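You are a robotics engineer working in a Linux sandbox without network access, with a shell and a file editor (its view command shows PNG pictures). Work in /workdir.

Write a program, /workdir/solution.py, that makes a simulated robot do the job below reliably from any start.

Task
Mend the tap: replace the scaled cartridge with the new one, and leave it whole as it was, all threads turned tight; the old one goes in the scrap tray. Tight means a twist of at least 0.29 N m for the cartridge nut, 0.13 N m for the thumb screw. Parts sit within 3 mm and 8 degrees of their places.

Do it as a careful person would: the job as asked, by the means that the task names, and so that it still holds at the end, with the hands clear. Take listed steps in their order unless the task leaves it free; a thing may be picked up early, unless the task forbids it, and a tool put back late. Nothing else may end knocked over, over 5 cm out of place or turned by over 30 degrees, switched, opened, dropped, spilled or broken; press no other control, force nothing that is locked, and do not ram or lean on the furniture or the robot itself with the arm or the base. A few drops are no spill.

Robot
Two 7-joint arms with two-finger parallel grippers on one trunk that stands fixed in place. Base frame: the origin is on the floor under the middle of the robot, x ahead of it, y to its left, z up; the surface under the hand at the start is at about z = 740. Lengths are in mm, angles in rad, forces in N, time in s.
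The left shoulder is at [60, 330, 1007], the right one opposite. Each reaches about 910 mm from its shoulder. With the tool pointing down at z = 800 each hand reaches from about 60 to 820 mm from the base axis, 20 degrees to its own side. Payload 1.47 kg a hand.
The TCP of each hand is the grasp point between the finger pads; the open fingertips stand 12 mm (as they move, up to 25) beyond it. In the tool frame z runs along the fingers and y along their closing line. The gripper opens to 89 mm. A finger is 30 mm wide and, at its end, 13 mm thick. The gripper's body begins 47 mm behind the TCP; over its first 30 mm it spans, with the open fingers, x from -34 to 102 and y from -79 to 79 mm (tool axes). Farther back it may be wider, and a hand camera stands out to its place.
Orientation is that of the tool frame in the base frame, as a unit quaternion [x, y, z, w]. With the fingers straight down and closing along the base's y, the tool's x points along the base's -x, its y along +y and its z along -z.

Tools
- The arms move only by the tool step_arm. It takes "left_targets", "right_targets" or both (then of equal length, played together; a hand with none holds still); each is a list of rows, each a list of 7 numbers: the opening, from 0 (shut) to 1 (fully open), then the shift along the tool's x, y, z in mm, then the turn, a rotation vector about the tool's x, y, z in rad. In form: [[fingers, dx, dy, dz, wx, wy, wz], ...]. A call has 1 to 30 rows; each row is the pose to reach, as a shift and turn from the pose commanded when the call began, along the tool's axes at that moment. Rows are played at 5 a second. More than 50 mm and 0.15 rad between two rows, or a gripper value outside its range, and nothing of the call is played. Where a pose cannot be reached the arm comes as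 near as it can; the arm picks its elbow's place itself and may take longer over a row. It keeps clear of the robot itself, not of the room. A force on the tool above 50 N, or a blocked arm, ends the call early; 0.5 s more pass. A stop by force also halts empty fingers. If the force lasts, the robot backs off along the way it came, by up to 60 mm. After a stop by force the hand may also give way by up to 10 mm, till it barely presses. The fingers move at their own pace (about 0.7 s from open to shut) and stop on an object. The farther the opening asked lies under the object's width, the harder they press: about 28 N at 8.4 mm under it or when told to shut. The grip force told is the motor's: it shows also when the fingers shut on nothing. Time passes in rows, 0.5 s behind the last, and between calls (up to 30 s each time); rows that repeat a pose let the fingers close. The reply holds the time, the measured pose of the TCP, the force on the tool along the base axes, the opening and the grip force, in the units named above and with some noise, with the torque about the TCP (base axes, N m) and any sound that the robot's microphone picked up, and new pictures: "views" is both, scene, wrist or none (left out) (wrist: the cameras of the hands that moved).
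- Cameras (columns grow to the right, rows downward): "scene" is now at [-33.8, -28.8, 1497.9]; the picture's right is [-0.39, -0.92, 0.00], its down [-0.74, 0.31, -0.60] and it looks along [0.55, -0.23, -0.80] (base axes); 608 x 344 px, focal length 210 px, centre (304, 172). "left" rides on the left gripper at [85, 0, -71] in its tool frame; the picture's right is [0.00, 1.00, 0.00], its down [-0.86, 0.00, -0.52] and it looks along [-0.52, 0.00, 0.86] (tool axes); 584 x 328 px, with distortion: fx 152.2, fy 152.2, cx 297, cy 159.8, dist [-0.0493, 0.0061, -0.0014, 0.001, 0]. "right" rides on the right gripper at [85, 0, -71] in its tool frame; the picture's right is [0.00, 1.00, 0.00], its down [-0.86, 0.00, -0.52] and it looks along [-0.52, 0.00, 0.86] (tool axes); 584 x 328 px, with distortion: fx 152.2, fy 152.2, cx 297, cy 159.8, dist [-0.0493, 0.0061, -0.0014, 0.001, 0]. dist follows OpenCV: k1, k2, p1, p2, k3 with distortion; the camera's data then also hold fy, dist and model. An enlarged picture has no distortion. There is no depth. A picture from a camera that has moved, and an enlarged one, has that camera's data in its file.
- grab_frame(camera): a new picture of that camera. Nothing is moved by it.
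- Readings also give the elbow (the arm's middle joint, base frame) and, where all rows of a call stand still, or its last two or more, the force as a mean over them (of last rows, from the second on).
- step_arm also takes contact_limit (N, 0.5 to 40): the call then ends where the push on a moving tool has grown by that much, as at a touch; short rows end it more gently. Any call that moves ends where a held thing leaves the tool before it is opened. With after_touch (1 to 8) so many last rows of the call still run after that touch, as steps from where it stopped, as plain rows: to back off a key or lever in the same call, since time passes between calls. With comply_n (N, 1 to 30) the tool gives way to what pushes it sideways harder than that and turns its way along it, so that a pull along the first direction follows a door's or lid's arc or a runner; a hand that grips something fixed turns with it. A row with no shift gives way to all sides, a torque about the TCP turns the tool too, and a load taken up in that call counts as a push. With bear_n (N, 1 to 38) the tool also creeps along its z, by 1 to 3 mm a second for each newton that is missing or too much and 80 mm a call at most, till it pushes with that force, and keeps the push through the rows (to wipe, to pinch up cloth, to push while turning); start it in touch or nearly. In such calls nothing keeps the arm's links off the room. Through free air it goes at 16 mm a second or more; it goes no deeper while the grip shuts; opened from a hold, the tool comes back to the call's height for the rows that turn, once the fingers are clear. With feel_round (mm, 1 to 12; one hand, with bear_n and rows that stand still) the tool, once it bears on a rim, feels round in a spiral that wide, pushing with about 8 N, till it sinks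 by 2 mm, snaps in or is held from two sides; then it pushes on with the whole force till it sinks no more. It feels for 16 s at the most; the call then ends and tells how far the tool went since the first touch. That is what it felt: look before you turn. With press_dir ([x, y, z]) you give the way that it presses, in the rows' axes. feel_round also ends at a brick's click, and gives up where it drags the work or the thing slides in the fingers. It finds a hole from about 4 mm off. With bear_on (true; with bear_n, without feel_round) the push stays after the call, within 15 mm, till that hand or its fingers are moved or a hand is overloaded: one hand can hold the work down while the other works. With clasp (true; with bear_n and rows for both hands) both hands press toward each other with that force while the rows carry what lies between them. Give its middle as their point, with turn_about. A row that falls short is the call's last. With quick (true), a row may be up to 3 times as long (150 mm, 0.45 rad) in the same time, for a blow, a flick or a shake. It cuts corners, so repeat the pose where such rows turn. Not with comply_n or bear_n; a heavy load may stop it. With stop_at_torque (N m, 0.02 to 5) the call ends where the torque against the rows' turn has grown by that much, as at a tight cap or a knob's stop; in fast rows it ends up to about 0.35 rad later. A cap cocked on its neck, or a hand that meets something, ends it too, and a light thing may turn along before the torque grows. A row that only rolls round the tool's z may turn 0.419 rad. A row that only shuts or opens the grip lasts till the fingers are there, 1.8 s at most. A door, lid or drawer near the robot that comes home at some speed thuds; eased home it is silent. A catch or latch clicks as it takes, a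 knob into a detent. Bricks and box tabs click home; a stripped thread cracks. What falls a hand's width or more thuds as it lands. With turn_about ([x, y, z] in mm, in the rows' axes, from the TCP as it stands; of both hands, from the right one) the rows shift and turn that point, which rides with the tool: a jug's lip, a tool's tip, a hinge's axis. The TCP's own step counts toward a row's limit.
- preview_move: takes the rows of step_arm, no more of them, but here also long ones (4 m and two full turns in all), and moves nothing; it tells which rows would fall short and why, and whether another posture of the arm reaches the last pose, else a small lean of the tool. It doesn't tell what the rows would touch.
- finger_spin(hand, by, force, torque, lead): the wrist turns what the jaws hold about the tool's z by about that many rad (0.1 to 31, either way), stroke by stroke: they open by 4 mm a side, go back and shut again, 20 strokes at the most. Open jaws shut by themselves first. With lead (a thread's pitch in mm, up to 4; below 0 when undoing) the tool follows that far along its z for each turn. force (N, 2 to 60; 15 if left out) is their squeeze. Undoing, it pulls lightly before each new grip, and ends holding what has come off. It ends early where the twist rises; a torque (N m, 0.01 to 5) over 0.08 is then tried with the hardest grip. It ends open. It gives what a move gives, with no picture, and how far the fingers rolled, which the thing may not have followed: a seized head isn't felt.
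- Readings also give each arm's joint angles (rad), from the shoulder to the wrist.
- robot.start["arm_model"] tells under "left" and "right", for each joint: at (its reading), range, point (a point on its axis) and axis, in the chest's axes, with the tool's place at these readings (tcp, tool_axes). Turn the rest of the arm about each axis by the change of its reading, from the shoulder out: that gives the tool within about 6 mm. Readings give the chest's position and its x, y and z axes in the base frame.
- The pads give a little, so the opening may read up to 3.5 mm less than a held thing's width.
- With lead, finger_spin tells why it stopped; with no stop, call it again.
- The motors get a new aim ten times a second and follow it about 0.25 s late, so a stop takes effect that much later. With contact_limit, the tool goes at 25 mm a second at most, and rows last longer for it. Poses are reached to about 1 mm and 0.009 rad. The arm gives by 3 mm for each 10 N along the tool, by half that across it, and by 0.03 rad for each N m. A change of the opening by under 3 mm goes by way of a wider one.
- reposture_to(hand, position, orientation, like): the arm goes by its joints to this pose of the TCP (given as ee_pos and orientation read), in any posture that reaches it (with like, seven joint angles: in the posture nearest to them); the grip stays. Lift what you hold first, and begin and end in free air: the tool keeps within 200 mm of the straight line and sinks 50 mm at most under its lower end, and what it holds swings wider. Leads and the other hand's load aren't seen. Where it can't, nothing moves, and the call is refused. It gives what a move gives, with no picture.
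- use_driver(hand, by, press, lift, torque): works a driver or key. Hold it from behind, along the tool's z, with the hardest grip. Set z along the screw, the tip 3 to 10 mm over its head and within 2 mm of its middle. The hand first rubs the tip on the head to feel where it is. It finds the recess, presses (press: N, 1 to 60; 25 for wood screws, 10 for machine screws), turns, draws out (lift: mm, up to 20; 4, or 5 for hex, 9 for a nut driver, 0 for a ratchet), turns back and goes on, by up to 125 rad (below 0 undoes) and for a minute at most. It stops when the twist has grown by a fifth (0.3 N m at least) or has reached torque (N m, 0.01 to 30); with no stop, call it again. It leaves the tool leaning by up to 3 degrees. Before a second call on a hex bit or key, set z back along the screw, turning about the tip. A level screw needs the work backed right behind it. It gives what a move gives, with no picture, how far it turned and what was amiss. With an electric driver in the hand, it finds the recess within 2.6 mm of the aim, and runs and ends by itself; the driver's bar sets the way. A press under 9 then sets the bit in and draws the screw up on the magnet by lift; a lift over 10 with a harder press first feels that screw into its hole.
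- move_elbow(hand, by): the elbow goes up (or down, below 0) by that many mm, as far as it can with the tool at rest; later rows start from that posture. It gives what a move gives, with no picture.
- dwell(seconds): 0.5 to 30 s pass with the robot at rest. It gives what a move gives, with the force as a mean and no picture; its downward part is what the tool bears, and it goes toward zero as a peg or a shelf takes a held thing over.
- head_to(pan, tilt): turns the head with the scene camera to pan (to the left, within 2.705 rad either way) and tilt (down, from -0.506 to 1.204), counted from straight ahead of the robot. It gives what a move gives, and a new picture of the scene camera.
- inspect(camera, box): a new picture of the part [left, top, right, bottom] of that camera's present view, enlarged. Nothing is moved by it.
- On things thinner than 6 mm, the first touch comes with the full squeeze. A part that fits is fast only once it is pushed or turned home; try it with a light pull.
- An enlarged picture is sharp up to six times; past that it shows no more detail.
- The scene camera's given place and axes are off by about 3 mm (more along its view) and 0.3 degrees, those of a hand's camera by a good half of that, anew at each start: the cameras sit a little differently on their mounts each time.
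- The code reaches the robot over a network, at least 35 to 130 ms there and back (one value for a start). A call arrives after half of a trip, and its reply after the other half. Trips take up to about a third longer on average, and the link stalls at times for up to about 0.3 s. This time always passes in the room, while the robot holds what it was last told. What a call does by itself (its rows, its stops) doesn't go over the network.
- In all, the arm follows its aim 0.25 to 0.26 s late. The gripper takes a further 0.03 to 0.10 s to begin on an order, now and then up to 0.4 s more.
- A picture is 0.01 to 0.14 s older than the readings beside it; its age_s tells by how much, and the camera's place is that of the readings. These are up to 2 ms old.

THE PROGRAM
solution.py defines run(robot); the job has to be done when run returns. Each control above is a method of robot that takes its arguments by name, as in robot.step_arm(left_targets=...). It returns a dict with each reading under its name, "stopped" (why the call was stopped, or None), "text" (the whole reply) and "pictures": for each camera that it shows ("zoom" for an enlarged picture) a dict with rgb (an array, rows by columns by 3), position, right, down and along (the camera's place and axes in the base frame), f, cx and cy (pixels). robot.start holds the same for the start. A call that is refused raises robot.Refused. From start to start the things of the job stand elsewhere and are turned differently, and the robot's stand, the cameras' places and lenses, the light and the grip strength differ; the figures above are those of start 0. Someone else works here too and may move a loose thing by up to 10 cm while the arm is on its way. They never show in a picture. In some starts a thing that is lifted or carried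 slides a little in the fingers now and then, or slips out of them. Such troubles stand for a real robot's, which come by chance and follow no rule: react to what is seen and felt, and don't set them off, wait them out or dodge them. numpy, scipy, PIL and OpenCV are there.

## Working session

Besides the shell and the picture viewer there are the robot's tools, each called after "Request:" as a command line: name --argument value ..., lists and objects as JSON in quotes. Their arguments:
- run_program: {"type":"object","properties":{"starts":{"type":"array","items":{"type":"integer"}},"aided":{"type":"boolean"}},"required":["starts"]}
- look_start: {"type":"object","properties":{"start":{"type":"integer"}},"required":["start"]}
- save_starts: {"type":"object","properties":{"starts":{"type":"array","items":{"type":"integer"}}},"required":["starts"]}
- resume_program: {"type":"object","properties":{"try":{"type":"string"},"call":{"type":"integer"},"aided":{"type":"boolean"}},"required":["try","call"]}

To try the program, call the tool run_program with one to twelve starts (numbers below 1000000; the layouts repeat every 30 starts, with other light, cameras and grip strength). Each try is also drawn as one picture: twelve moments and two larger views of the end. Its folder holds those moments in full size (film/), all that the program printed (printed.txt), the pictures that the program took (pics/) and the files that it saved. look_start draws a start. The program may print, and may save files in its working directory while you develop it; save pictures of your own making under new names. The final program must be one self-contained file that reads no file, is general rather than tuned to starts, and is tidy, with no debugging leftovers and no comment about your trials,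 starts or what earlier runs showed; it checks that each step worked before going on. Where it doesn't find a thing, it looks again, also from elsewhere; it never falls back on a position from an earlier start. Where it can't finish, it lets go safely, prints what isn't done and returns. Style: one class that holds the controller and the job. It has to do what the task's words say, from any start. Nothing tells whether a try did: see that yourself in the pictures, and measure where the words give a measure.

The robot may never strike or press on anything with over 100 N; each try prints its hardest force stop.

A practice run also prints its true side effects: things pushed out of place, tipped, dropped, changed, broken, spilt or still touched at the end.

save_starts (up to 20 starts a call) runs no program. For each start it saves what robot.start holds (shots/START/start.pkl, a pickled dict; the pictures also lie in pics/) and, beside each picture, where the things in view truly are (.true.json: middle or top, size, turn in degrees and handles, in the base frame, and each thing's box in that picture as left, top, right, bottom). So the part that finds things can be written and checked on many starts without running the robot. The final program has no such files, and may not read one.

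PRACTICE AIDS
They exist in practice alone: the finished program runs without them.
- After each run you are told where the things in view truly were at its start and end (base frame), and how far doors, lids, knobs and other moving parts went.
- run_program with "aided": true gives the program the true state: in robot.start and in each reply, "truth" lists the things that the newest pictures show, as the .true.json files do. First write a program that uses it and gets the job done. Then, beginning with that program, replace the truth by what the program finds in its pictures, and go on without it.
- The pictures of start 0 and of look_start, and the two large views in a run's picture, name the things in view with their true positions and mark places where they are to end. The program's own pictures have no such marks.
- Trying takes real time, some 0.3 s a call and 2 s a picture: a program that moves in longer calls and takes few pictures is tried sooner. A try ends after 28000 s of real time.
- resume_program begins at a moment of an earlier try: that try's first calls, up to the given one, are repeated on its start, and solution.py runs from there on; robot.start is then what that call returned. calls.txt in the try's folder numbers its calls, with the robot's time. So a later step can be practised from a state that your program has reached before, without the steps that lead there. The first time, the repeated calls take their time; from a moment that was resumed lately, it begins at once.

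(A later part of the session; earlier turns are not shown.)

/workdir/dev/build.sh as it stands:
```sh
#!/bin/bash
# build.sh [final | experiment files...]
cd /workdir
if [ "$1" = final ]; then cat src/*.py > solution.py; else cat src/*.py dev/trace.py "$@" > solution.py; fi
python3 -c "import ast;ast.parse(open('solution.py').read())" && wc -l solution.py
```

```bash
cd /workdir && sed -n 421,1000p src/40_job.py
```

```text
                pose = self.examine(name, guess, False)
                if pose:
                    break
        if not pose:
            raise RuntimeError(f"the {PARTS[name].label} was not found")
        self.poses[name] = pose
        return pose

    def fallen_on_tap(self, name):
        self.use(self.hand_for(name, self.poses["body"][0]))
        seat = self.seat(name)
        view = self.look_at(name, raised(seat, 8))
        poses = [spun(seat, angle) for angle in (np.arange(-6, 7) * 0.1 if name == "lever" else (0,))]
        shifts = (np.arange(-1, PARTS[name].entry + 8, 1.5)[:, None, None] * UP + level_shifts(4.5, 1.5)).reshape(-1, 3)
        pose, score = spot([view], SHAPES[name], poses, shifts, (2, 2, 3, 0.2, 0.2, 0.2), self.things(name), count=5)
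        return self.examine(name, pose, False) if score > 0.8 * CONVINCING else None

    def in_hand(self):
        """Measure how the held part sits in the fingers; it may have slid down or swung about them."""
        solid, tool, others = SHAPES[self.held], self.tool(), self.things()
        expected = chain(tool, self.grasp)
        view = self.look(place(expected, solid.middle) - UP * 4, min(solid.size, 38) + 14)
        spin = 0.08 * (PARTS[self.held].angles is not None)
        pose, score = spot([view], solid, [expected], level_shifts(1.5, 0.5), (0.8, 0.6, 0.3, 0.005, 0.02, spin),
                           others, tool[1], count=2)
        pads = place(tool, UP * 15)
        swings = [turn(tool[1][:, 1] * angle) for angle in np.arange(-4, 5) * 0.1]
        poses = [(pads + swing @ (expected[0] - pads), swing @ expected[1]) for swing in swings]
        shifts = np.array([tool[1][:, 0] * x - UP * z for z in np.arange(-3, 26, 1.0) for x in np.arange(-4, 5, 1.0)])
        slid, slid_score = spot([view], solid, poses, shifts, (2, 0.6, 3, 0.01, 0.1, spin), others, tool[1], count=6)
        if slid_score > score + 0.08:
            pose, score = slid, slid_score
        self.grasp = chain(inverse(tool), pose)
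        return score

    # ------------------------------------------------------------ handling

    def ways_to_grip(self, name, pose):
        """Poses of the tool that hold a part, the best first. One that lies is taken with the hand leaning
        toward its top, so that it can be stood up."""
        data = PARTS[name]
        if lean(pose) < 0.45:
            now = bearing(local(pose, pose[0] - level(self.aims[self.hand][5])))
            angles = data.angles or now + np.array(sorted(np.arange(-11, 13) * PI / 12, key=abs))
            return [chain(pose, (UP * (data.tips + higher + tip_depth(data.width)), turn_z(angle) @ FACING))
                    for higher in (0, 3, 6) for angle in angles]
        top = bearing(pose[1][:, 2])
        directions = [top] if lean(pose) < 2.8 else [bearing(-pose[1][:, 0])] if name == "lever" else np.arange(12) * PI / 6
        leanings = [(direction, min(tilt, lean(pose))) for tilt in (0.6, 0.48, 0.36) for direction in directions]
        leanings += [(direction + back, 0.0) for back in (0, PI) for direction in directions]
        attitudes = [turn_z(direction) @ turn_y(tilt) @ FACING for direction, tilt in leanings]
        return [(place(pose, UP * data.waist) - axes @ [x, 0, z], axes)
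                for axes in attitudes for x, z in ((-2, 15), (0, 17), (4, 18), (8, 18), (10, 20), (0, 21))]

    def pick_up(self, name, pose):
        data = PARTS[name]
        for margin, play in ((3.0, 16), (1.2, 16), (1.2, 8), (-0.5, 6)):
            tool = next((tool for tool in self.ways_to_grip(name, pose) if self.reaches(tool) and all(
                self.clearance((place(tool, -UP * back), tool[1]), data.width + gap, (name,)) > margin * (gap > 0 or not self.on_tap(pose))
                for back, gap in ((0, play), (0, 0), (25, play)))), None)
            if tool:
                break
        else:
            raise RuntimeError(f"there is no room for the fingers at the {data.label}")
        inner = local(tool, place(pose, SHAPES[name].points))
        before = place(tool, -UP * (tip_depth(data.width) - inner[np.abs(inner[:, 0]) < 20, 2].min() + 8)), tool[1]
        self.travel(before, data.width + play)
        self.settle(before, 0.8)
        if self.move(tool, stride=5, contact_limit=5):
            self.shift(up=2.5)
        self.settle(self.tool() if np.linalg.norm(self.tool()[0] - tool[0]) > 2 else tool, 0.8)
        grasp = chain(inverse(self.tool()), pose)
        self.grip(0)
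        if not data.width - 5 < self.reading("width") < data.width + 4.5:
            raise RuntimeError(f"the fingers did not close on the {data.label}")
        self.hold(name, grasp)

    def hold(self, name, grasp):
        """Note a part as held; the fingers have centred it and set its axis square to their closing line."""
        centre = middle_of(name, grasp) * [1, 0, 1]
        axis = grasp[1][:, 2] * [1, 0, 1]
        axes = turn(np.cross(grasp[1][:, 2], axis / np.linalg.norm(axis))) @ grasp[1]
        self.held, self.grasp = name, (centre - axes[:, 2] * SHAPES[name].middle[2], axes)
        self.poses.pop(name, None)

    def lift(self):
        """Raise the held part straight up until it is clear."""
        tool = pose_of(self.aims[self.hand])
        height = next((height for height in np.arange(15, 90, 2.0) if self.clearance(raised(tool, height)) > 8), 90)
        if self.move(raised(tool, height), stride=6, contact_limit=35):
            raise RuntimeError(f"the {PARTS[self.held].label} is stuck")

    def let_go(self):
        """Open the fingers and draw back; the part stays where it is."""
        name, tool = self.held, self.tool()
        pose = self.poses[name] = chain(tool, self.grasp)
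        self.held = None
        self.move((tool[0] + UP * 0.3, pose_of(self.aims[self.hand])[1]))
        self.grip(PARTS[name].width + 14)
        self.draw_back(tip_depth(PARTS[name].width) - local(tool, place(pose, SHAPES[name].points))[:, 2].min() + 8)

    def draw_back(self, distance):
        tool = pose_of(self.aims[self.hand])
        self.move(self.within_reach((place(tool, -UP * distance), tool[1]), tool[0][2]), stride=20)

    def hand_pose(self, point, yaw, slant=0.0):
        """The pose of the tool that rests the held part on a point, leaning by slant."""
        axes = turn_z(yaw) @ FINGERS_DOWN
        tilt = tilt_to(axes @ self.grasp[1][:, 2])
        axes = turn(-tilt * (1 - slant / max(np.linalg.norm(tilt), 1e-9))) @ axes
        return chain(resting(self.held, point, axes @ self.grasp[1]), inverse(self.grasp))

    def yaw_at(self, point, slant, hover, margin, ignore=()):
        """A yaw with which the hand can rest its part on a point, or None."""
        middle = self.middle_yaw(point)
        steep = lean((None, -self.hand_pose(point, middle, slant)[1])) > 0.4
        wish = middle if steep else self.aims[self.hand][5]
        for yaw in sorted(middle + np.linspace(-2.6, 2.6, 15), key=lambda yaw: abs(yaw - wish)):
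            tool = raised(self.hand_pose(point, yaw, slant), hover)
            pickable = slant != PI / 2 or self.reaches((tool[0], turn_z(bearing(tool[1] @ self.grasp[1][:, 2])) @ FACING))
            if (self.reaches(tool) and pickable and not (steep and (self.stretch(tool) < 300 or abs(yaw - middle) > 1.9))
                    and self.clearance(tool, PARTS[self.held].width + 14, ignore) > margin):
                return yaw
        return None

    def free_spots(self, name):
        """Points on the bare mat with room for a part and the fingers, the nearest to the tap first."""
        bare = self.mat.copy()
        for solid, pose in self.things("leaflet"):
            corners = (place(pose, solid.points)[:, :2] - self.grid[0, 0, :2]) / apart(self.grid[0, 0], self.grid[0, 1])
            bare &= cv2.fillConvexPoly(np.ones(bare.shape, np.uint8), cv2.convexHull(corners.astype(np.int32)), 0) > 0
        room = cv2.distanceTransform(np.pad(bare, 1).astype(np.uint8), cv2.DIST_L2, 5)[1:-1:5, 1:-1:5].ravel() * 3
        points, need = self.grid[::5, ::5].reshape(-1, 3), 52
        owner = self.shoulders["right" if name == "old" else "left"]
        tap = self.poses["body"][0]
        cost = (np.linalg.norm(points - tap, axis=1) + 3 * np.maximum(70 - room, 0) + 2 * np.maximum(tap[0] - 170 - points[:, 0], 0)
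                + 4 * np.maximum(points[:, 0] - tap[0], 0))
        return [points[i] for i in np.argsort(cost) if room[i] > need and 250 < apart(points[i], owner) < 690]

    def is_bare(self, points):
        """Whether the mat shows at these points, as far as they are in sight."""
        view = self.look(points.mean(0), 90)
        points = points[in_sight(view, points, self.things() + [(SHAPES[self.held], chain(view.tool, self.grasp))])]
        return len(points) < 10 or lookup(colour_map(view, "green"), project(view, points)).mean() > 0.8

    def set_down(self, point, yaw, slant=0.0):
        self.travel(raised(self.hand_pose(point, yaw, slant), 22))
        self.in_hand()
        tool = self.hand_pose(point, yaw, slant)
        self.move(raised(tool, 12), stride=10, contact_limit=4)
        self.move(raised(tool, -8), stride=3, contact_limit=2.5)
        name = self.held
        self.let_go()
        axes = self.poses[name][1] @ turn_y(0.1 * (name == "lever"))
        self.poses[name] = resting(name, point, axes)

    def park(self):
        """Put the held part down: standing if the hand can lean that far, else a quarter turn nearer to it."""
        name, held_at = self.held, np.arccos(np.clip(-self.grasp[1][2, 2], -1, 1))
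        slant = 0.0 if held_at < 1.25 else PI / 2 if held_at < 2.82 else PI
        if name == "screw" and slant == 0:
            return self.park_screw()
        taken = []
        for point in self.free_spots(name):
            if any(apart(point, other) < 60 for other in taken):
                continue
            yaw = self.yaw_at(point, slant, 14, 10)
            if yaw is None:
                continue
            tool = self.hand_pose(point, yaw, slant)
            self.travel(raised(tool, 85))
            if self.is_bare(point + level_shifts(40, 5)):
                return self.set_down(point, yaw, slant)
            taken.append(point)
        raise RuntimeError(f"there is no free place for the {PARTS[name].label}")

    def lower_into(self, tool, entry, force):
        """Lower the held part along a vertical to a pose of the tool. Gives how far short of it the tool stopped."""
        if not self.move(raised(tool, entry + 2.5), stride=5, contact_limit=force):
            self.settle(raised(tool, entry + 2.5))
            self.move(raised(tool, -4), stride=3, contact_limit=force)
        return self.tool()[0][2] - tool[0][2]

    def find_socket(self, view=None):
        """Measure the screw's socket on the kit board; if it isn't there, find the board anew."""
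        def fit(seen, pose, reach):
            return spot([seen], SHAPES["socket"], [pose], level_shifts(reach, 1), (3, 3, 0.2, 0, 0, 0), self.things("socket", "screw"))

        if view is not None:
            pose, score = fit(view, self.poses["socket"], 10)
            if score > CONVINCING:
                self.poses["socket"] = pose
                return True
        self.poses.pop("socket", None)
        for board in self.search("board"):
            ends = [spun(board, angle) for angle in (0, PI)]
            guesses = [(place(end, SOCKET_ON_BOARD), np.eye(3)) for end in ends]
            self.poses["board"] = board
            pose, score = max((fit(self.look(guess[0], 40), guess, 14) for guess in guesses), key=lambda each: each[1])
            if score > CONVINCING + 0.1:
                self.poses["socket"] = pose
                return False
        raise RuntimeError("the socket for the thumb screw was not found")

    def park_screw(self):
        """Stand the screw in its socket, and let go only when it has sunk in."""
        for attempt in range(12):
            yaw = self.yaw_at(self.poses["socket"][0] + UP * SCREW_IN_SOCKET, 0.0, 7, 2, ("socket",))
            if yaw is None:
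                raise RuntimeError("there is no room for the hand at the socket")
            self.travel(raised(self.hand_pose(self.poses["socket"][0], yaw), 32))
            if not self.find_socket(self.look(self.poses["socket"][0] + UP * 12, 30)):
                continue
            self.in_hand()
            aside = level(2.4 * attempt) * 0.45 * np.sqrt(attempt)
            point = self.poses["socket"][0] + UP * SCREW_IN_SOCKET
            if self.lower_into(self.hand_pose(point + aside, yaw), 13, 3) < 7.5:
                self.let_go()
                self.poses["screw"] = point, np.eye(3)
                return
            self.shift(up=18, stride=10)
        raise RuntimeError("the thumb screw did not go into its socket")

    def fetch(self, name):
        """Take a part upright into the hand that works with it, standing it up or passing it over first."""
        for _ in range(6):
            pose = self.locate(name)
            if self.on_tap(pose) and PARTS[name].pitch and lean(pose) < 0.1:
                self.unscrew(name, pose[0][2] - self.seat(name)[0][2])
            else:
                self.pick_up(name, pose)
            self.lift()
            if lean(pose) < 0.45 and (self.hand == "right") == (name == "old"):
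                return
            self.park()
        raise RuntimeError(f"the {PARTS[name].label} could not be stood up")

    # ------------------------------------------------------------ threads

    def take_thread(self, name, height, way):
        """Shut the fingers on a threaded part with the wrist wound back; gives the stroke that it has that way."""
        data = PARTS[name]
        centre = place(self.seat(name), UP * (max(height, 0) + data.tips + tip_depth(data.width)))
        if apart(self.tool()[0], centre) > 4 or self.tool()[0][2] > centre[2] + 8:
            above = at(centre, self.seat(name)[0][2] + SHAPES[name].points[:, 2].max() + height + 32)
            self.travel((above, turn_z(self.middle_yaw(centre) - way * 2.4) @ FINGERS_DOWN), data.width + 12)
            if self.move((centre, pose_of(self.aims[self.hand])[1]), stride=5, contact_limit=5):
                raise RuntimeError(f"something is in the way at the {data.label}")
        else:
            self.grip(data.width + 10)
        start = self.aims[self.hand]
        wound = np.r_[centre, 0, 0, start[5] - way * ROLL_LIMIT - self.reading("joint angles")[6]]
        self.play([np.r_[wound[:5], start[5]]] + between(np.r_[wound[:5], start[5]], wound, 40))
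        self.settle(pose_of(wound), 0.7)
        self.grip(0)
        if abs(self.reading("width") - data.width + 1) > 4:
            raise RuntimeError(f"the fingers did not close on the {data.label}")
        return way * ROLL_LIMIT - self.reading("joint angles")[6]

    def unscrew(self, name, height):
        """Turn a part out, stroke by stroke, until a light pull finds it free."""
        data = PARTS[name]
        for _ in range(12):
            stroke = self.take_thread(name, height, 1)
            grasp = chain(inverse(self.tool()), raised(self.seat(name), height))
            rise, low = data.pitch * stroke / (2 * PI), self.aims[self.hand][2]
            self.shift(up=rise + 2.5, roll=stroke, hold=2)
            if self.reading("mean force")[2] > -2.5:
                self.shift(up=3, hold=2)
                if self.reading("mean force")[2] > -2.5:
                    return self.hold(name, grasp)
            rise = min(rise, max(data.loose - height, 0))
            self.shift(up=low + rise - self.aims[self.hand][2])
            height += rise
        raise RuntimeError(f"the {data.label} does not come off")

    def twist_now(self, count):
        return np.mean([self.call("dwell", seconds=0.5)[f"{self.hand}_moment"][2] for _ in range(count)])

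    def pull_tight(self, name, height):
        """Turn on in small steps and measure the twist; tells whether it is well over what counts as tight."""
        data, twists = PARTS[name], []
        self.take_thread(name, height, -1)
        at_rest = self.twist_now(5)
        for _ in range(18):
            self.shift(roll=-0.05)
            twists.append(self.reading("moment")[2] - at_rest)
            if len(twists) > 2 and np.mean(twists[-3:]) > 1.25 * data.tight + 0.05:
                break
        return (np.mean(twists[-4:]) + self.twist_now(4) - at_rest) / 2 > data.tight + 0.025

    def screw_home(self, name):
        data = PARTS[name]
        height = data.loose
        for count in range(11):
            stroke = self.take_thread(name, height, -1)
            yaw = self.aims[self.hand][5]
            stopped = self.shift(roll=stroke, bear_n=4, stop_at_torque=0.12 + 0.45 * data.tight)
            height = max(height + data.pitch * (self.aims[self.hand][5] - yaw) / (2 * PI), 0)
            self.shift(up=self.tool()[0][2] - self.aims[self.hand][2])
            if (stopped or count > 5) and self.pull_tight(name, height):
                self.grip(data.width + 14)
                return self.draw_back(25)
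        raise RuntimeError(f"the {data.label} does not come tight")

    # ------------------------------------------------------------ the steps

    def prepare(self):
        """Make sure of the socket and of the new cartridge before the tap is opened."""
        self.use("left")
        if "socket" not in self.poses:
            self.find_socket()
        pose = self.locate("new")
        if lean(pose) > 0.2 or apart(pose[0], self.poses["socket"][0]) < 36:
            self.fetch("new") if lean(pose) < 0.45 else (self.pick_up("new", pose), self.lift())
            self.park()

    def take_off(self, name):
        for _ in range(5):
            if name not in self.poses or self.on_tap(self.poses[name]) or not self.is_parked(name):
                pose = self.poses[name] if name in self.poses and not self.on_tap(self.poses[name]) else None
                self.fetch(name)
                self.park()
            self.locate(name)
            if self.is_parked(name):
                return
        raise RuntimeError(f"the {PARTS[name].label} does not stay where it is put")

    def is_parked(self, name):
        pose = self.poses[name]
        if name == "screw":
            return apart(pose[0], self.poses["socket"][0]) < 6 and lean(pose) < 0.3
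        return lean(pose) < 0.2 and apart(pose[0], self.poses["body"][0]) > 90

    def in_tray(self, pose):
        x, y, z = local(self.poses["tray"], middle_of("old", pose))
        return abs(x) < TRAY[1][0] - 12 and abs(y) < TRAY[1][1] - 12 and z < 42

    def find_tray(self):
        self.last_seen["tray"] = self.poses.get("tray", self.poses["body"])[0]
        pose = next(self.search("tray"), None)
        if pose is None:
            raise RuntimeError("the scrap tray was not found")
        self.poses["tray"] = pose

    def scrap_old(self):
        self.find_tray()
        if "old" not in self.poses and self.in_tray(self.locate("old")):
            return
        self.fetch("old")
        for _ in range(3):
            point = place(self.poses["tray"], UP * 4)
            yaw = self.yaw_at(point, 0.0, 10, 5)
            if yaw is None:
                raise RuntimeError("the scrap tray is out of reach")
            self.travel(raised(self.hand_pose(point, yaw), 110))
            view = self.look(point, 110)
            pose, score = spot([view], SHAPES["tray"], [self.poses["tray"]], level_shifts(24, 3), (10, 10, 0, 0, 0, 0.2),
                               [(SHAPES["old"], chain(view.tool, self.grasp))])
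            if score > CONVINCING + 0.1:
                self.poses["tray"] = pose
                self.set_down(place(pose, UP * 4), yaw)
                if self.in_tray(self.locate("old")):
                    return
                break
            self.find_tray()
        raise RuntimeError("the old cartridge is not in the tray")

    def insert(self, name):
        """Lower the held part onto the tap until it has entered, feeling round where it lands on a rim."""
        data, seat = PARTS[name], self.seat(name)
        yaw = self.middle_yaw(seat[0]) + (2.4 if data.pitch else -2.2)

        def home():
            return chain(seat, inverse(self.grasp)) if data.angles else self.hand_pose(seat[0], yaw)

        for attempt in range(4):
            height = next(height for height in np.arange(data.entry + 10, 200, 2.0) if self.clearance(raised(home(), height)) > 8)
            self.travel(raised(home(), height))
            self.in_hand()
            tool = chain(spun(seat, (0, 0, 0.05, -0.05)[attempt]), inverse(self.grasp)) if data.angles else home()
            short = self.lower_into(tool, data.entry, 5)
            if short > data.loose + 2.8:
                self.shift(hold=2, bear_n=8, feel_round=2 + attempt)
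                short = self.tool()[0][2] - tool[0][2]
            if short < data.loose + 2.8:
                return
            self.lift()
        raise RuntimeError(f"the {data.label} does not go on")

    def sits(self, name, height=0.0):
        """Look whether a part sits on the tap at that height over its seat, straight and turned right."""
        data, seat = PARTS[name], self.seat(name)
        view = self.look_at(name, seat, bearing(-seat[1][:, 0]) if data.angles else None)
        tilt = 0.04 if name == "lever" else 0.02
        pose, score = spot([view], SHAPES[name], [seat], np.arange(-2, data.entry + 4, 0.7)[:, None] * UP,
                           (0.4, 0.4, 3, tilt, tilt, 0.1), self.things(name))
        if score < CONVINCING:
            self.poses.pop(name, None)
            self.last_seen[name] = seat[0]
            return False
        self.poses[name] = pose
        turned = abs(turn_of(pose[1] @ seat[1].T)[2]) if data.angles else 0
        return abs(pose[0][2] - seat[0][2] - height) < 2.0 and lean(pose) < 0.09 and turned < 0.11

    def put_on(self, name):
        data = PARTS[name]
        self.fetch(name)
        self.insert(name)
        if name == "dome":
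            self.shift(hold=6, bear_n=24)
        self.let_go()
        if data.pitch:
            self.screw_home(name)
        if not self.sits(name):
            raise RuntimeError(f"the {data.label} does not sit right")

    def make_safe(self):
        """After a failed step: put down what is held, open the fingers and draw back."""
        for attempt in range(2):
            try:
                if self.held:
                    self.lift()
                    self.park() if attempt == 0 else self.lay_aside()
                self.grip(min(self.reading("width") + 14, FULL_OPENING) if self.reading("width") > 3 else 30)
                return self.draw_back(40)
            except (RuntimeError, self.robot.Refused):
                continue

    def lay_aside(self):
        """Rest the held part on the mat just as it is held."""
        point = self.free_spots(self.held)[0]
        self.travel(raised(self.hand_pose(point, self.middle_yaw(point), np.arccos(-self.grasp[1][2, 2])), 20))
        self.shift(up=-35, stride=3, contact_limit=2.5)
        self.let_go()

    def work(self):
        steps = [("survey the table", self.survey, ()), ("check the new cartridge", self.prepare, ())]
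        steps += [(f"take off the {PARTS[name].label}", self.take_off, (name,)) for name in ("screw", "lever", "dome", "nut")]
        steps += [("put the old cartridge in the scrap tray", self.scrap_old, ())]
        steps += [(f"fit the {PARTS[name].label}", self.put_on, (name,)) for name in ("new", "nut", "dome", "lever", "screw")]
        for index, (title, step, arguments) in enumerate(steps):
            for _ in range(6):
                try:
                    step(*arguments)
                    break
                except (RuntimeError, self.robot.Refused) as trouble:
                    print(f"Trying to {title}: {trouble}.")
                    self.make_safe()
            else:
                print("Not done: " + "; ".join(title for title, _, _ in steps[index:]) + ".")
                break
        else:
            print("The tap is mended.")
        self.stand_by()


def run(robot):
    TapMender(robot).work()
```

```bash
cd /workdir && dev/build.sh && ls runs | tail -5
```

```text
1538 solution.py
015_start3
015_start4
015_start5
015_start7
015_start9
```

Request:
run_program --starts '[0,2,5]' --aided true

```text
start 0: the program ran to its end; ended at 620 s after 357 calls; force stops 0; side effects: none; picture: runs/016_start0/film.png
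truly, at the start (base frame, mm): new cartridge middle [517.0, 55.0, 787.0], turned -41.0 degrees; tap lever middle [513.0, -100.0, 873.0], turned -90.0 degrees; cover dome middle [547.0, -100.0, 846.0], turned -90.0 degrees; thumb screw middle [547.0, -100.0, 881.0], turned -90.0 degrees; scrap top [562.0, -363.0, 744.0], turned -105.0 degrees; scrap tray middle [562.0, -363.0, 755.0], turned -105.0 degrees; mixer tap middle [512.0, -100.0, 790.0], turned -90.0 degrees
truly, at the end (base frame, mm): new cartridge middle [517.0, 55.0, 787.0], turned -41.0 degrees; tap lever middle [366.0, -155.0, 747.0], turned -71.0 degrees; cartridge nut middle [442.0, -232.0, 751.0], turned 32.0 degrees; cover dome middle [398.0, -56.0, 758.0], turned -128.0 degrees; thumb screw middle [477.0, 73.0, 769.0], turned 23.0 degrees; scaled cartridge middle [547.0, -234.0, 773.0], turned -135.0 degrees; scrap top [562.0, -363.0, 744.0], turned -105.0 degrees; clip pack middle [462.0, 490.0, 749.0], turned -86.0 degrees; brown site box right inner wall middle [454.0, 599.0, 741.0], turned to 0.0 degrees (shut 90.0, open 0.0); brown site box right wall top middle [454.0, 628.0, 741.0], turned to 0.0 degrees (shut 90.0, open 0.0); brown site box right front ear middle [372.0, 662.0, 741.0], turned to -0.0 degrees (shut 90.0, open 0.0); scrap tray middle [562.0, -363.0, 755.0], turned -105.0 degrees; olive pack middle [572.0, 490.0, 749.0], turned -86.0 degrees; brown site box right outer wall middle [454.0, 657.0, 741.0], turned to 0.0 degrees (shut 90.0, open 0.0)
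truly, parts that move: brown site box right inner wall turns from 90 (shut) to 0 (open) degrees: 0 at the start, 0 to 0 on the way, 0 at the end; brown site box right wall top turns from 90 (shut) to 0 (open) degrees: 0 at the start, 0 to 0 on the way, 0 at the end; brown site box right front ear turns from 90 (shut) to 0 (open) degrees: -0 at the start, -0 to -0 on the way, -0 at the end; brown site box right outer wall turns from 90 (shut) to 0 (open) degrees: 0 at the start, 0 to 0 on the way, 0 at the end
Trying to survey the table: the tap could not be measured.
Trying to survey the table: the tap could not be measured.
Trying to survey the table: the tap could not be measured.
Trying to put the old cartridge in the scrap tray: the scrap tray is out of reach.
Trying to put the old cartridge in the scrap tray: the scrap tray is out of reach.
Trying to put the old cartridge in the scrap tray: the scrap tray is out of reach.
Trying to put the old cartridge in the scrap tray: the scrap tray is out of reach.
Trying to put the old cartridge in the scrap tray: the scrap tray is out of reach.
Trying to put the old cartridge in the scrap tray: the scrap tray is out of reach.
Not done: put the old cartridge in the scrap tray; fit the new cartridge; fit the cartridge nut; fit the cover dome; fit the lever; fit the thumb screw.
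t 620 cpu 113 pics 81

start 2: the program ran to its end; ended at 527 s after 286 calls; force stops 0; side effects: none; picture: runs/016_start2/film.png
truly, at the start (base frame, mm): new cartridge middle [312.0, 196.0, 773.0], turned 42.0 degrees; tap lever middle [413.0, 50.0, 873.0], turned -90.0 degrees; cover dome middle [447.0, 50.0, 846.0], turned -90.0 degrees; thumb screw middle [447.0, 50.0, 881.0], turned -90.0 degrees; scrap top [461.0, -140.0, 744.0], turned -104.0 degrees; mixer tap middle [412.0, 50.0, 790.0], turned -90.0 degrees; scrap tray middle [461.0, -140.0, 755.0], turned -104.0 degrees; tap leaflet middle [654.0, -3.0, 873.0], turned -85.0 degrees; tap kit board middle [343.0, 322.0, 754.0], turned -102.0 degrees
truly, at the end (base frame, mm): new cartridge middle [312.0, 196.0, 773.0], turned 42.0 degrees; tap lever middle [270.0, -19.0, 747.0], turned -49.0 degrees; cartridge nut middle [342.0, -86.0, 751.0], turned 15.0 degrees; cover dome middle [297.0, 110.0, 758.0], turned -144.0 degrees; thumb screw middle [291.0, 259.0, 769.0], turned -28.0 degrees; scaled cartridge middle [461.0, 186.0, 773.0], turned -141.0 degrees; scrap top [461.0, -140.0, 744.0], turned -104.0 degrees; tap kit board middle [343.0, 322.0, 754.0], turned -102.0 degrees; clip pack middle [362.0, 640.0, 749.0], turned -86.0 degrees; olive pack middle [472.0, 640.0, 749.0], turned -86.0 degrees
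Trying to put the old cartridge in the scrap tray: the scrap tray is out of reach.
Trying to put the old cartridge in the scrap tray: the scrap tray is out of reach.
Trying to put the old cartridge in the scrap tray: the scrap tray is out of reach.
Trying to put the old cartridge in the scrap tray: the scrap tray is out of reach.
Trying to put the old cartridge in the scrap tray: the scrap tray is out of reach.
Trying to put the old cartridge in the scrap tray: the scrap tray is out of reach.
Not done: put the old cartridge in the scrap tray; fit the new cartridge; fit the cartridge nut; fit the cover dome; fit the lever; fit the thumb screw.
t 527 cpu 97 pics 59

start 5: the program ran to its end; ended at 531 s after 287 calls; force stops 0; side effects: none; picture: runs/016_start5/film.png
truly, at the start (base frame, mm): new cartridge middle [384.0, 208.0, 787.0], turned -156.0 degrees; tap lever middle [413.0, -50.0, 873.0], turned -90.0 degrees; cover dome middle [447.0, -50.0, 846.0], turned -90.0 degrees; thumb screw middle [447.0, -50.0, 881.0], turned -90.0 degrees; scrap top [493.0, -294.0, 744.0], turned -73.0 degrees; mixer tap middle [412.0, -50.0, 790.0], turned -90.0 degrees; scrap tray middle [493.0, -294.0, 755.0], turned -73.0 degrees; tap kit board middle [414.0, 238.0, 754.0], turned -101.0 degrees; tap leaflet middle [700.0, -87.0, 873.0], turned -89.0 degrees
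truly, at the end (base frame, mm): new cartridge middle [384.0, 208.0, 787.0], turned -156.0 degrees; tap lever middle [266.0, 7.0, 747.0], turned -114.0 degrees; cartridge nut middle [298.0, -110.0, 751.0], turned 168.0 degrees; cover dome middle [434.0, -185.0, 758.0], turned -99.0 degrees; thumb screw middle [362.0, 175.0, 769.0], turned -26.0 degrees; scaled cartridge middle [327.0, -201.0, 773.0], turned -44.0 degrees; scrap top [493.0, -294.0, 744.0], turned -73.0 degrees; clip pack middle [362.0, 540.0, 749.0], turned -86.0 degrees; olive pack middle [472.0, 540.0, 749.0], turned -86.0 degrees; tap kit board middle [414.0, 238.0, 754.0], turned -101.0 degrees; scrap tray middle [493.0, -294.0, 755.0], turned -73.0 degrees; brown site box right inner wall middle [354.0, 649.0, 741.0], turned to 0.0 degrees (shut 90.0, open 0.0); brown site box right wall top middle [354.0, 678.0, 741.0], turned to 0.0 degrees (shut 90.0, open 0.0); brown site box right outer wall middle [354.0, 707.0, 741.0], turned to 0.0 degrees (shut 90.0, open 0.0)
truly, parts that move: brown site box right inner wall turns from 90 (shut) to 0 (open) degrees: 0 at the start, 0 to 0 on the way, 0 at the end; brown site box right wall top turns from 90 (shut) to 0 (open) degrees: 0 at the start, 0 to 0 on the way, 0 at the end; brown site box right outer wall turns from 90 (shut) to 0 (open) degrees: 0 at the start, 0 to 0 on the way, 0 at the end
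Trying to put the old cartridge in the scrap tray: the scrap tray is out of reach.
Trying to put the old cartridge in the scrap tray: the scrap tray is out of reach.
Trying to put the old cartridge in the scrap tray: the scrap tray is out of reach.
Trying to put the old cartridge in the scrap tray: the scrap tray is out of reach.
Trying to put the old cartridge in the scrap tray: the scrap tray is out of reach.
Trying to put the old cartridge in the scrap tray: the scrap tray is out of reach.
Not done: put the old cartridge in the scrap tray; fit the new cartridge; fit the cartridge nut; fit the cover dome; fit the lever; fit the thumb screw.
t 531 cpu 97 pics 61
```

```bash
cd /workdir && cut -c1-220 runs/016_start0/log.txt | sed -n 1,140p
```

```text
   0 > survey r
   4  . 16 l [ 329.8  439.  1100. ] t0.00 y0.95 j-2.23 F [-0.7, -1.1, 0.3] Mz -0.03 w 88.7 0.1   
   5  . move_elbow l [ 330.   438.9 1099.9] t0.00 y0.95 j-2.47 F [-0.1, 0.5, -0.3] Mz 0.02 w 88.7 0.1 {'hand': 'left', 'by': 300}  {'left hand out of reach, approached as far as the arm can': 'row 1'}
   8  . 14 r [ 329.7 -440.3 1099.9] t0.00 y-0.95 j-1.89 F [0.7, 0.0, 0.3] Mz 0.0 w 88.6 0.1   
  10  . move_elbow r [ 329.8 -440.  1099.6] t0.00 y-0.95 j-2.36 F [-0.3, 0.5, -0.7] Mz -0.01 w 88.6 0.0 {'hand': 'right', 'by': 300}  {'right hand out of reach, approached as far as the arm can': 'row 1'}
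  14  . 16 l [ 360.8   59.5 1149.7] t0.00 y0.00 j-2.49 F [0.3, 0.5, 0.4] Mz 0.02 w 88.7 0.1   
  14  spot body [v1] 7 [([ 740.4 -254.1  740. ] ln0.00 x-3.14 z2.17) 0.69]  2.2s
  14  spot leaflet [v1] 9 [([ 883.4 -110.7  740. ] ln0.47 x-3.11 z0.03) 0.38]  0.4s
  14  > calibrate l left [[-2.40 0] [-1.30 0.35] [0 0] [1.30 0.35] [2.00 0]] 10.00
  19   . 16 l [ 558.  -104.5 1040.7] t0.00 y0.02 j-2.34 F [0.1, 0.1, 0.6] Mz -0.03 w 88.7 0.2   {'left hand out of reach, approached as far as the arm can': 'row 7 (row 7: the arm is stretched; short by 7.0 mm and 0.0 ra
  22   . 14 l [ 566.6 -109.7 1034. ] t0.02 y0.10 j-2.28 F [0.1, -0.2, 1.1] Mz -0.02 w 88.7 0.1   {'left hand out of reach, approached as far as the arm can': 'row 3 (row 3: the arm is stretched; short by 29.0 mm and 0.12
  23   . 16 l [ 569.5 -111.9 1029.4] t0.03 y1.37 j-1.04 F [0.3, 0.3, -0.2] Mz -0.01 w 88.7 0.1   {'left hand out of reach, approached as far as the arm can': 'row 5 (row 5: the arm is stretched; short by 9.0 mm and 0.035
  25   . 15 l [ 576.8 -118.3 1021.8] t0.05 y2.77 j0.34 F [-0.2, 0.6, -0.7] Mz -0.01 w 88.7 0.1   {'left hand out of reach, approached as far as the arm can': 'row 6 (row 6: the arm is stretched; short by 29.0 mm and 0.12
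  27   . 13 l [ 577.3 -118.3 1021.3] t0.05 y3.39 j0.94 F [0.0, 0.1, -0.1] Mz -0.01 w 88.7 0.1   {'left hand out of reach, approached as far as the arm can': 'row 3 (row 3: the arm is stretched; short by 14.0 mm and 0.052
  27  ! calibrate RuntimeError('the tap could not be measured')
  27 ! survey RuntimeError('the tap could not be measured')
  27 > make_safe l
  31  . 1 l [ 577.3 -118.4 1021.5] t0.06 y3.38 j0.94 F [1.0, -1.1, 0.7] Mz 0.02 w 88.7 0.0   
  32  . 1 l [ 575.4 -117.5 1022.2] t0.05 y3.38 j0.94 F [-0.1, 0.3, -0.1] Mz 0.01 w 88.7 0.0   
  32 > survey l
  37  . 22 l [ 329.2  438.8 1099.9] t0.00 y0.95 j-2.12 F [-0.3, 0.3, -0.7] Mz -0.04 w 88.7 0.0   
  38  . move_elbow l [ 329.4  438.6 1100.2] t0.00 y0.95 j-2.35 F [0.0, -0.1, -0.6] Mz -0.01 w 88.7 0.1 {'hand': 'left', 'by': 300}  {'left hand out of reach, approached as far as the arm can': 'row 1'}
  39  . 1 r [ 329.8 -440.5 1099.7] t0.00 y-0.95 j-2.36 F [-0.1, -0.2, 0.6] Mz -0.02 w 88.6 0.1   
  40  . move_elbow r [ 329.8 -440.3 1099.5] t0.00 y-0.95 j-2.49 F [-0.5, -0.4, -0.1] Mz 0.03 w 88.6 0.0 {'hand': 'right', 'by': 300}  {'right hand out of reach, approached as far as the arm can': 'row 1'}
  44  . 16 l [ 358.9   59.3 1151.4] t0.01 y0.00 j-2.44 F [-0.2, 0.4, 0.2] Mz 0.0 w 88.7 0.0   
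  44  spot body [v7] 7 [([ 740.7 -243.3  740. ] ln0.00 x-3.12 z1.76) 0.50]  2.0s
  44  spot leaflet [v7] 9 [([ 876.6 -103.   740. ] ln0.47 x3.11 z-0.04) 0.17]  0.4s
  44  > calibrate l left [[-2.40 0] [-1.30 0.35] [0 0] [1.30 0.35] [2.00 0]] 10.00
  49   . 16 l [ 563.7 -104.5 1031.5] t0.00 y0.02 j-2.37 F [0.1, 0.5, -0.6] Mz 0.01 w 88.7 0.1   {'left hand out of reach, approached as far as the arm can': 'row 8 (row 8: the arm is stretched; short by 41.0 mm and 0.0 r
  50   . 13 l [ 566.6 -106.4 1031. ] t0.01 y0.11 j-2.29 F [-0.4, -0.7, -0.6] Mz 0.01 w 88.7 0.2   {'left hand out of reach, approached as far as the arm can': 'row 2 (row 2: the arm is stretched; short by 10.0 mm and 0.0
  52   . 16 l [ 569.7 -108.8 1028.2] t0.02 y1.40 j-1.04 F [0.0, -0.9, 0.5] Mz -0.01 w 88.7 0.0   {'left hand out of reach, approached as far as the arm can': 'row 5 (row 5: the arm is stretched; short by 9.0 mm and 0.035
  54   . 16 l [ 573.1 -111.4 1024.1] t0.03 y2.76 j0.30 F [-0.8, -0.1, 0.4] Mz -0.02 w 88.7 0.0   {'left hand out of reach, approached as far as the arm can': 'row 5 (row 5: the arm is stretched; short by 8.0 mm and 0.035
  55   . 14 l [ 573.7 -112.2 1023.4] t0.03 y3.40 j0.93 F [0.2, -0.9, 0.9] Mz -0.03 w 88.7 0.0   {'left hand out of reach, approached as far as the arm can': 'row 3 (row 3: the arm is stretched; short by 14.0 mm and 0.052
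  55  ! calibrate RuntimeError('the tap could not be measured')
  55 ! survey RuntimeError('the tap could not be measured')
  55 > make_safe l
  59  . 1 l [ 573.7 -112.2 1023.4] t0.03 y3.40 j0.93 F [0.1, -0.1, 0.8] Mz 0.01 w 88.7 0.0   
  60  . 1 l [ 572.9 -111.2 1025.6] t0.03 y3.40 j0.92 F [-0.6, 0.3, -0.5] Mz 0.02 w 88.7 0.0   
  60 > survey l
  65  . 23 l [ 330.1  441.3 1100.2] t0.01 y0.95 j-2.07 F [-0.4, 0.2, 0.7] Mz -0.03 w 88.7 0.0   
  67  . move_elbow l [ 330.3  440.8 1100.4] t0.01 y0.95 j-2.41 F [0.4, -0.5, -1.0] Mz -0.01 w 88.7 0.0 {'hand': 'left', 'by': 300}  {'left hand out of reach, approached as far as the arm can': 'row 1'}
  68  . 1 r [ 329.8 -440.5 1099.8] t0.00 y-0.95 j-2.48 F [0.7, -1.1, -0.1] Mz -0.01 w 88.6 0.0   
  68  . move_elbow r [ 329.8 -440.5 1099.8] t0.00 y-0.95 j-2.48 F [-0.3, 0.1, 0.4] Mz -0.02 w 88.6 0.0 {'hand': 'right', 'by': 300}  {'right hand out of reach, approached as far as the arm can': 'row 1'}
  72  . 16 l [ 361.9   59.8 1151.1] t0.00 y-0.00 j-2.47 F [0.0, -0.2, -0.7] Mz -0.01 w 88.7 0.1   
  72  spot body [v13] 7 [([ 740.  -254.2  740. ] ln0.00 x3.14 z2.30) 0.62]  2.1s
  72  spot leaflet [v13] 9 [([ 883.4 -110.9  740. ] ln0.47 x-3.10 z0.04) 0.36]  0.5s
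  72  > calibrate l left [[-2.40 0] [-1.30 0.35] [0 0] [1.30 0.35] [2.00 0]] 10.00
  78   . 16 l [ 561.9 -103.1 1036.7] t0.00 y0.02 j-2.37 F [-0.5, 0.7, 0.2] Mz -0.02 w 88.7 0.0   {'left hand out of reach, approached as far as the arm can': 'row 8 (row 8: the arm is stretched; short by 45.0 mm and 0.0 
  79   . 14 l [ 563.5 -106.8 1033.2] t0.01 y0.08 j-2.31 F [-0.1, 0.3, 0.1] Mz -0.01 w 88.7 0.1   {'left hand out of reach, approached as far as the arm can': 'row 2 (row 2: the arm is stretched; short by 8.0 mm and 0.035
  81   . 16 l [ 563.7 -109.2 1031.6] t0.01 y1.33 j-1.08 F [0.5, -0.5, 0.4] Mz 0.0 w 88.7 0.0   {'left hand out of reach, approached as far as the arm can': 'row 5 (row 5: the arm is stretched; short by 16.0 mm and 0.07 r
  83   . 16 l [ 567.4 -112.1 1028.6] t0.02 y2.72 j0.28 F [0.4, 0.3, 0.1] Mz 0.0 w 88.7 0.0   {'left hand out of reach, approached as far as the arm can': 'row 5 (row 5: the arm is stretched; short by 8.0 mm and 0.035 rad
  84   . 14 l [ 568.1 -112.2 1027.2] t0.02 y3.35 j0.90 F [0.5, 0.1, -1.4] Mz 0.01 w 88.7 0.0   {'left hand out of reach, approached as far as the arm can': 'row 3 (row 3: the arm is stretched; short by 13.0 mm and 0.052 
  84  ! calibrate RuntimeError('the tap could not be measured')
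  84 ! survey RuntimeError('the tap could not be measured')
  84 > make_safe l
  88  . 1 l [ 568.1 -112.2 1027.2] t0.02 y3.35 j0.90 F [0.9, 0.7, -0.6] Mz 0.02 w 88.7 0.1   
  89  . 1 l [ 567.5 -111.  1028. ] t0.02 y3.35 j0.90 F [0.4, -0.4, 1.1] Mz 0.05 w 88.7 0.0   
  89 > survey l
  94  . 22 l [ 329.8  439.8 1100.4] t0.00 y0.95 j-2.09 F [0.3, 0.5, 0.6] Mz -0.03 w 88.7 0.0   
  96  . move_elbow l [ 330.   439.2 1100.4] t0.00 y0.95 j-2.52 F [-0.1, -1.4, -1.6] Mz 0.0 w 88.7 0.0 {'hand': 'left', 'by': 300}  {'left hand out of reach, approached as far as the arm can': 'row 1'}
  96  . 1 r [ 329.8 -440.5 1099.8] t0.00 y-0.95 j-2.48 F [0.3, 0.6, 0.2] Mz 0.04 w 88.6 0.1   
  97  . move_elbow r [ 329.8 -440.5 1099.8] t0.00 y-0.95 j-2.48 F [-0.9, -0.9, 0.0] Mz 0.0 w 88.6 0.1 {'hand': 'right', 'by': 300}  {'right hand out of reach, approached as far as the arm can': 'row 1'}
 101  . 16 l [ 361.7   59.3 1149.4] t0.00 y0.01 j-2.52 F [-0.2, -0.1, 0.2] Mz 0.04 w 88.7 0.0   
 101  spot body [v19] 7 [([545.6 -97.9 740. ] ln0.00 x-3.14 z-1.41) 0.60]  2.1s
 101  spot leaflet [v19] 9 [([ 662.3 -123.1  740. ] ln0.47 x-3.11 z0.03) 0.92]  0.7s
 101  > calibrate l left [[-2.40 0] [-1.30 0.35] [0 0] [1.30 0.35] [2.00 0]] 10.00
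 108   . 14 l [544.9 -96.8 936. ] t0.00 y0.02 j-2.22 F [0.6, 0.5, 0.2] Mz 0.01 w 88.7 0.0   
 110   . 8 l [535.2 -88.7 933.1] t0.35 y1.12 j-1.15 F [-0.2, 0.6, -0.6] Mz 0.0 w 88.7 0.1   
 112   . 9 l [545.9 -99.2 935. ] t0.00 y2.42 j0.06 F [-0.1, 0.3, 0.0] Mz 0.01 w 88.7 0.1   
 115   . 9 l [535.1 -88.2 932.5] t0.35 y3.72 j1.29 F [0.5, -0.4, 0.3] Mz 0.0 w 88.7 0.1   
 117   . 7 l [546.7 -98.1 936. ] t0.00 y4.43 j1.96 F [0.3, -0.5, -0.2] Mz 0.01 w 88.7 0.1   
 117  < calibrate None ([547.2 -99.8 740.1] ln0.00 x-3.14 z-1.41)[ 85.3  -1.7 -73.3  -0.6   1.9  -0.2]ERR[0.2 0.2 0.6] tilt 0/0 dyaw 0 age 0
 129  . 14 l [ 528.   -79.9 1040.3] t0.00 y3.15 j0.74 F [-0.1, 0.7, 0.3] Mz 0.01 w 88.7 0.1   
 134  . 20 l [ 416.1  200.2 1121. ] t0.00 y0.75 j-2.06 F [-0.1, -0.6, -1.0] Mz -0.02 w 88.7 0.0   
 134  > calibrate l right [[2.20 0] [0.60 0] [-1.00 0]] 0.10
 137   . 10 l [ 329.2  438.7 1099.8] t0.00 y0.95 j-2.36 F [0.1, -0.6, -0.2] Mz 0.0 w 88.7 0.1   
 141   . 18 r [ 547.2 -100.   935.8] t0.00 y-0.50 j-2.14 F [0.5, 0.3, 1.1] Mz 0.0 w 88.6 0.0   
 143   . 6 r [547.4 -99.8 935.7] t0.00 y-2.10 j-0.57 F [-0.9, 0.9, 0.3] Mz 0.02 w 88.6 0.0   
 145   . 6 r [547.  -99.9 936.1] t0.00 y-3.70 j0.99 F [0.8, 0.1, 0.2] Mz -0.02 w 88.6 0.1   
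 145  < calibrate None ([547.2 -99.7 740.1] ln0.00 x-3.14 z-1.41)[ 85.3   0.6 -69.3  -0.3  -0.4   1.3]ERR[0.2 0.3 0.6] tilt 0/0 dyaw 0 age 0
 155  . 24 r [ 416.5 -329.7 1119.8] t0.00 y-0.60 j-2.49 F [0.2, -0.2, 0.3] Mz -0.03 w 88.6 0.1   
 155  spot tray [v19] 32 [([ 579.9 -382.8  710.1] ln0.00 x1.30 z-2.92) 0.56] ERR[ 17.9 -19.8 -29.9] tilt 0/0 dyaw -90 age 0 0.8s
 155  spot tray [v19] 32 [([ 572.6 -323.5  710.1] ln0.00 x1.31 z-0.68) 0.27] ERR[ 10.6  39.5 -29.9] tilt 0/0 dyaw -89 age 0 0.8s
 155  spot tray [v19] 32 [([ 566.4 -438.5  710.1] ln0.00 x1.59 z2.37) 0.30] ERR[  4.4 -75.5 -29.9] tilt 0/0 dyaw -73 age 0 0.8s
 155  spot tray [v25] 32 [([ 559.1 -362.5  710.1] ln0.00 x1.30 z1.38) 0.67] ERR[ -2.9   0.5 -29.9] tilt 0/0 dyaw -90 age 0 0.9s
 155  spot tray [v25] 32 [([ 541.1 -427.8  710.1] ln0.00 x1.31 z0.76) 0.31] ERR[-20.9 -64.8 -29.9] tilt 0/0 dyaw -90 age 0 0.8s
 155  spot tray [v25] 32 [([ 595.4 -279.1  710.1] ln0.00 x2.86 z1.93) 0.14] ERR[ 33.4  83.9 -29.9] tilt 0/0 dyaw 0 age 0 0.7s
 155  spot tray [v30] 32 [([ 576.8 -369.6  710.1] ln0.00 x1.30 z3.12) 0.60] ERR[ 14.8  -6.6 -29.9] tilt 0/0 dyaw -90 age 0 0.9s
 155  spot tray [v30] 32 [([ 570.4 -310.   710.1] ln0.00 x1.51 z-0.33) 0.08] ERR[  8.4  53.  -29.9] tilt 0/0 dyaw -78 age 0 0.7s
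 155  spot tray [v30] 32 [([ 610.9 -305.8  710.1] ln0.00 x0.79 z2.51) 0.09] ERR[ 48.9  57.2 -29.9] tilt 0/0 dyaw -119 age 0 0.7s
 155  spot board [v19] 32 [([524.9 136.  740.1] ln0.00 x1.39 z0.29) 0.78] ERR[-2.1  0.   0.6] tilt 0/0 dyaw -90 age 1 0.8s
 155  spot board [v19] 32 [([216.  341.  740.1] ln0.00 x1.57 z-2.36) 0.46] ERR[-311.   205.     0.6] tilt 0/0 dyaw -80 age 1 0.8s
 155  spot board [v19] 32 [([216.  230.3 740.1] ln0.00 x1.57 z-0.27) 0.61] ERR[-311.    94.3    0.6] tilt 0/0 dyaw -80 age 1 0.8s
 155  spot board [v25] 32 [([533.  138.4 740.1] ln0.00 x1.39 z1.92) 0.34] ERR[6.  2.4 0.6] tilt 0/0 dyaw -90 age 1 0.9s
 155  spot board [v25] 32 [([227.6 327.3 740.1] ln0.00 x1.50 z-2.53) 0.17] ERR[-299.4  191.3    0.6] tilt 0/0 dyaw -83 age 1 0.8s
 155  spot board [v25] 32 [([ 195.9 -599.4  740.1] ln0.00 x3.14 z-1.67) 0.34] ERR[-331.1 -735.4    0.6] tilt 0/0 dyaw 9 age 1 0.7s
 155  spot board [v26] 32 [([528.8 135.4 740.1] ln0.00 x1.39 z1.87) 0.52] ERR[ 1.8 -0.6  0.6] tilt 0/0 dyaw -90 age 1 0.9s
 155  spot board [v26] 32 [([192.8 472.1 740.1] ln0.00 x-0.00 z-0.79) 0.31] ERR[-334.2  336.1    0.6] tilt 0/0 dyaw -170 age 1 0.8s
 155  spot board [v26] 32 [([217.9 313.5 740.1] ln0.00 x1.58 z-0.07) 0.26] ERR[-309.1  177.5    0.6] tilt 0/0 dyaw -79 age 1 0.9s
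 155  spot board [v30] 32 [([ 817.5 -179.   740.1] ln0.00 x0.00 z0.00) 0.00] ERR[ 290.5 -315.     0.6] tilt 0/0 dyaw -170 age 1 0.6s
 155  spot board [v30] 32 [([ 432.3 -619.4  740.1] ln0.00 x1.57 z0.37) 0.60] ERR[ -94.7 -755.4    0.6] tilt 0/0 dyaw -79 age 1 0.8s
 155  spot board [v30] 32 [([ 561.5 -608.6  740.1] ln0.00 x1.57 z-0.05) 0.31] ERR[  34.5 -744.6    0.6] tilt 0/0 dyaw -79 age 1 0.8s
 155 > prepare r
 176  . 8 r [ 330.3 -441.2 1100.5] t0.00 y-0.95 j-2.40 F [-0.1, -0.9, 0.1] Mz -0.03 w 88.6 0.0   
 176  > find_socket l
 180   . 16 l [ 360.9   58.5 1149.9] t0.00 y0.00 j-2.44 F [1.2, 0.2, -0.1] Mz 0.01 w 88.7 0.1   
 180   spot board [v31] 32 [([529.3 135.4 740.1] ln0.00 x1.39 z1.50) 0.59] ERR[ 2.3 -0.6  0.6] tilt 0/0 dyaw -90 age 0 1.0s
 180   spot board [v31] 32 [([215.1 337.4 740.1] ln0.00 x1.59 z1.08) 0.35] ERR[-311.9  201.4    0.6] tilt 0/0 dyaw -79 age 0 0.8s
 180   spot board [v31] 32 [([216.  233.9 740.1] ln0.00 x1.57 z0.87) 0.62] ERR[-311.    97.9    0.6] tilt 0/0 dyaw -79 age 0 0.8s
 180   spot socket [v32] 1 [([245.8 306.9 754.1] ln0.00 x-0.00 z-0.41) 0.01]  0.4s
 180   spot socket [v33] 1 [([174.7 157.7 754.1] ln0.00 x-0.00 z-3.06) 0.09]  0.4s
 180   spot socket [v34] 1 [([584.1 212.5 754.1] ln0.00 x-0.00 z-2.72) 0.02]  0.3s
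 180   spot socket [v35] 1 [([475.4  72.2 754.1] ln0.00 x0.00 z-2.25) 0.60]  0.3s
 180  < find_socket False 
 180  > locate l new
 185   . 1 l [ 361.    58.8 1149.8] t0.00 y0.00 j-2.44 F [-0.2, 0.1, -0.1] Mz -0.02 w 88.7 0.2   
 185   spot new [v37] 22 [([517.   55.7 753.6] ln0.01 x0.85 z2.77) 0.49] ERR[ 0.8  1.9 -0.4] tilt 0/0 dyaw 179 age 0 1.4s
 185   spot new [v38] 22 [([570.5 500.  755.8] ln1.53 x-1.52 z-1.53) 0.22] ERR[ 54.7 412.  -31.3] tilt 87/0 dyaw 43 age 0 1.3s
 185   spot new [v39] 22 [([566.9 459.  756.6] ln1.56 x1.86 z1.88) 0.18] ERR[ 39.7 435.4 -31.4] tilt 89/0 dyaw -122 age 0 1.6s
 185   > examine l new ([517.   55.7 753.6] ln0.01 x0.85 z2.77) False
 197    . 27 l [517.8  55.5 863.5] t0.00 y3.99 j1.52 F [0.0, 0.3, -0.4] Mz 0.0 w 88.7 0.0   
 197    spot new [v40] 1 [([518.7  55.6 753.6] ln0.00 x0.85 z2.73) 0.50] ERR[ 2.7  1.7 -0.4] tilt 0/0 dyaw 179 age 0 0.6s
 197    spot new [v40] 22 [([518.8  55.7 753.6] ln0.00 x0.84 z2.61) 0.49] ERR[ 2.8  1.8 -0.4] tilt 0/0 dyaw 179 age 0 1.2s
 201    . 9 l [518.9  55.7 861.2] t0.00 y1.96 j-0.38 F [0.0, 0.0, -0.5] Mz 0.0 w 88.7 0.0   
 201    spot new [v41 v40] 1 [([518.6  55.5 753.7] ln0.00 x0.84 z-2.06) 0.50] ERR[ 2.5  1.6 -0.2] tilt 0/0 dyaw 179 age 0 1.3s
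 201    spot stem [v41 v40] 20 [([518.5  55.5 753.5] ln0.00 x2.41 z-2.42) 0.59]  0.9s
 201    key [([518.5  55.5 753.5] ln0.00 x-2.30 z-2.42) 0.50] ERR[ 0.5 -0.6 -0.5] tilt 0/0 dyaw 0 age 0
 201   < examine ([518.5  55.5 753.5] ln0.00 x-2.30 z-2.42) ERR[ 0.5 -0.6 -0.5] tilt 0/0 dyaw 0 age 0
 201  < locate ([518.5  55.5 753.5] ln0.00 x-2.30 z-2.42) ERR[ 0.5 -0.6 -0.5] tilt 0/0 dyaw 0 age 0
 201 > take_off l screw
 201  > locate l screw
 201   > examine l screw ([547.2 -99.7 869.1] ln0.00 x-3.14 z-1.41) True
 207    . 11 l [548.4 -99.4 935.8] t0.00 y1.96 j-0.22 F [-0.7, -0.1, 0.6] Mz 0.01 w 88.7 0.0   
 207    spot screw [v42] 1 [([546.6 -99.2 869.1] ln0.00 x-3.14 z-0.65) 0.72] ERR[-0.4  0.8  0.6] tilt 0/0 dyaw 0 age 0 0.5s
 207   < examine ([546.6 -99.2 869.1] ln0.00 x-3.14 z-0.65) ERR[-0.4  0.8  0.6] tilt 0/0 dyaw 0 age 0
 207  < locate ([546.6 -99.2 869.1] ln0.00 x-3.14 z-0.65) ERR[-0.4  0.8  0.6] tilt 0/0 dyaw 0 age 0
 207  > unscrew l screw -0.00
 210   . 7 l [546.9 -99.3 926.2] t0.00 y0.02 j-2.06 F [-0.8, -0.4, 0.8] Mz 0.0 w 33.4 0.1   
 211   . 4 l [547.5 -99.5 908.9] t0.00 y0.02 j-2.05 F [0.3, 0.5, 0.3] Mz 0.01 w 33.4 0.0 {'contact_limit': 5}  
 212   . 3 l [548.  -98.1 908.6] t0.00 y-0.73 j-2.76 F [0.4, 0.1, -0.3] Mz -0.02 w 33.4 0.1   
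```

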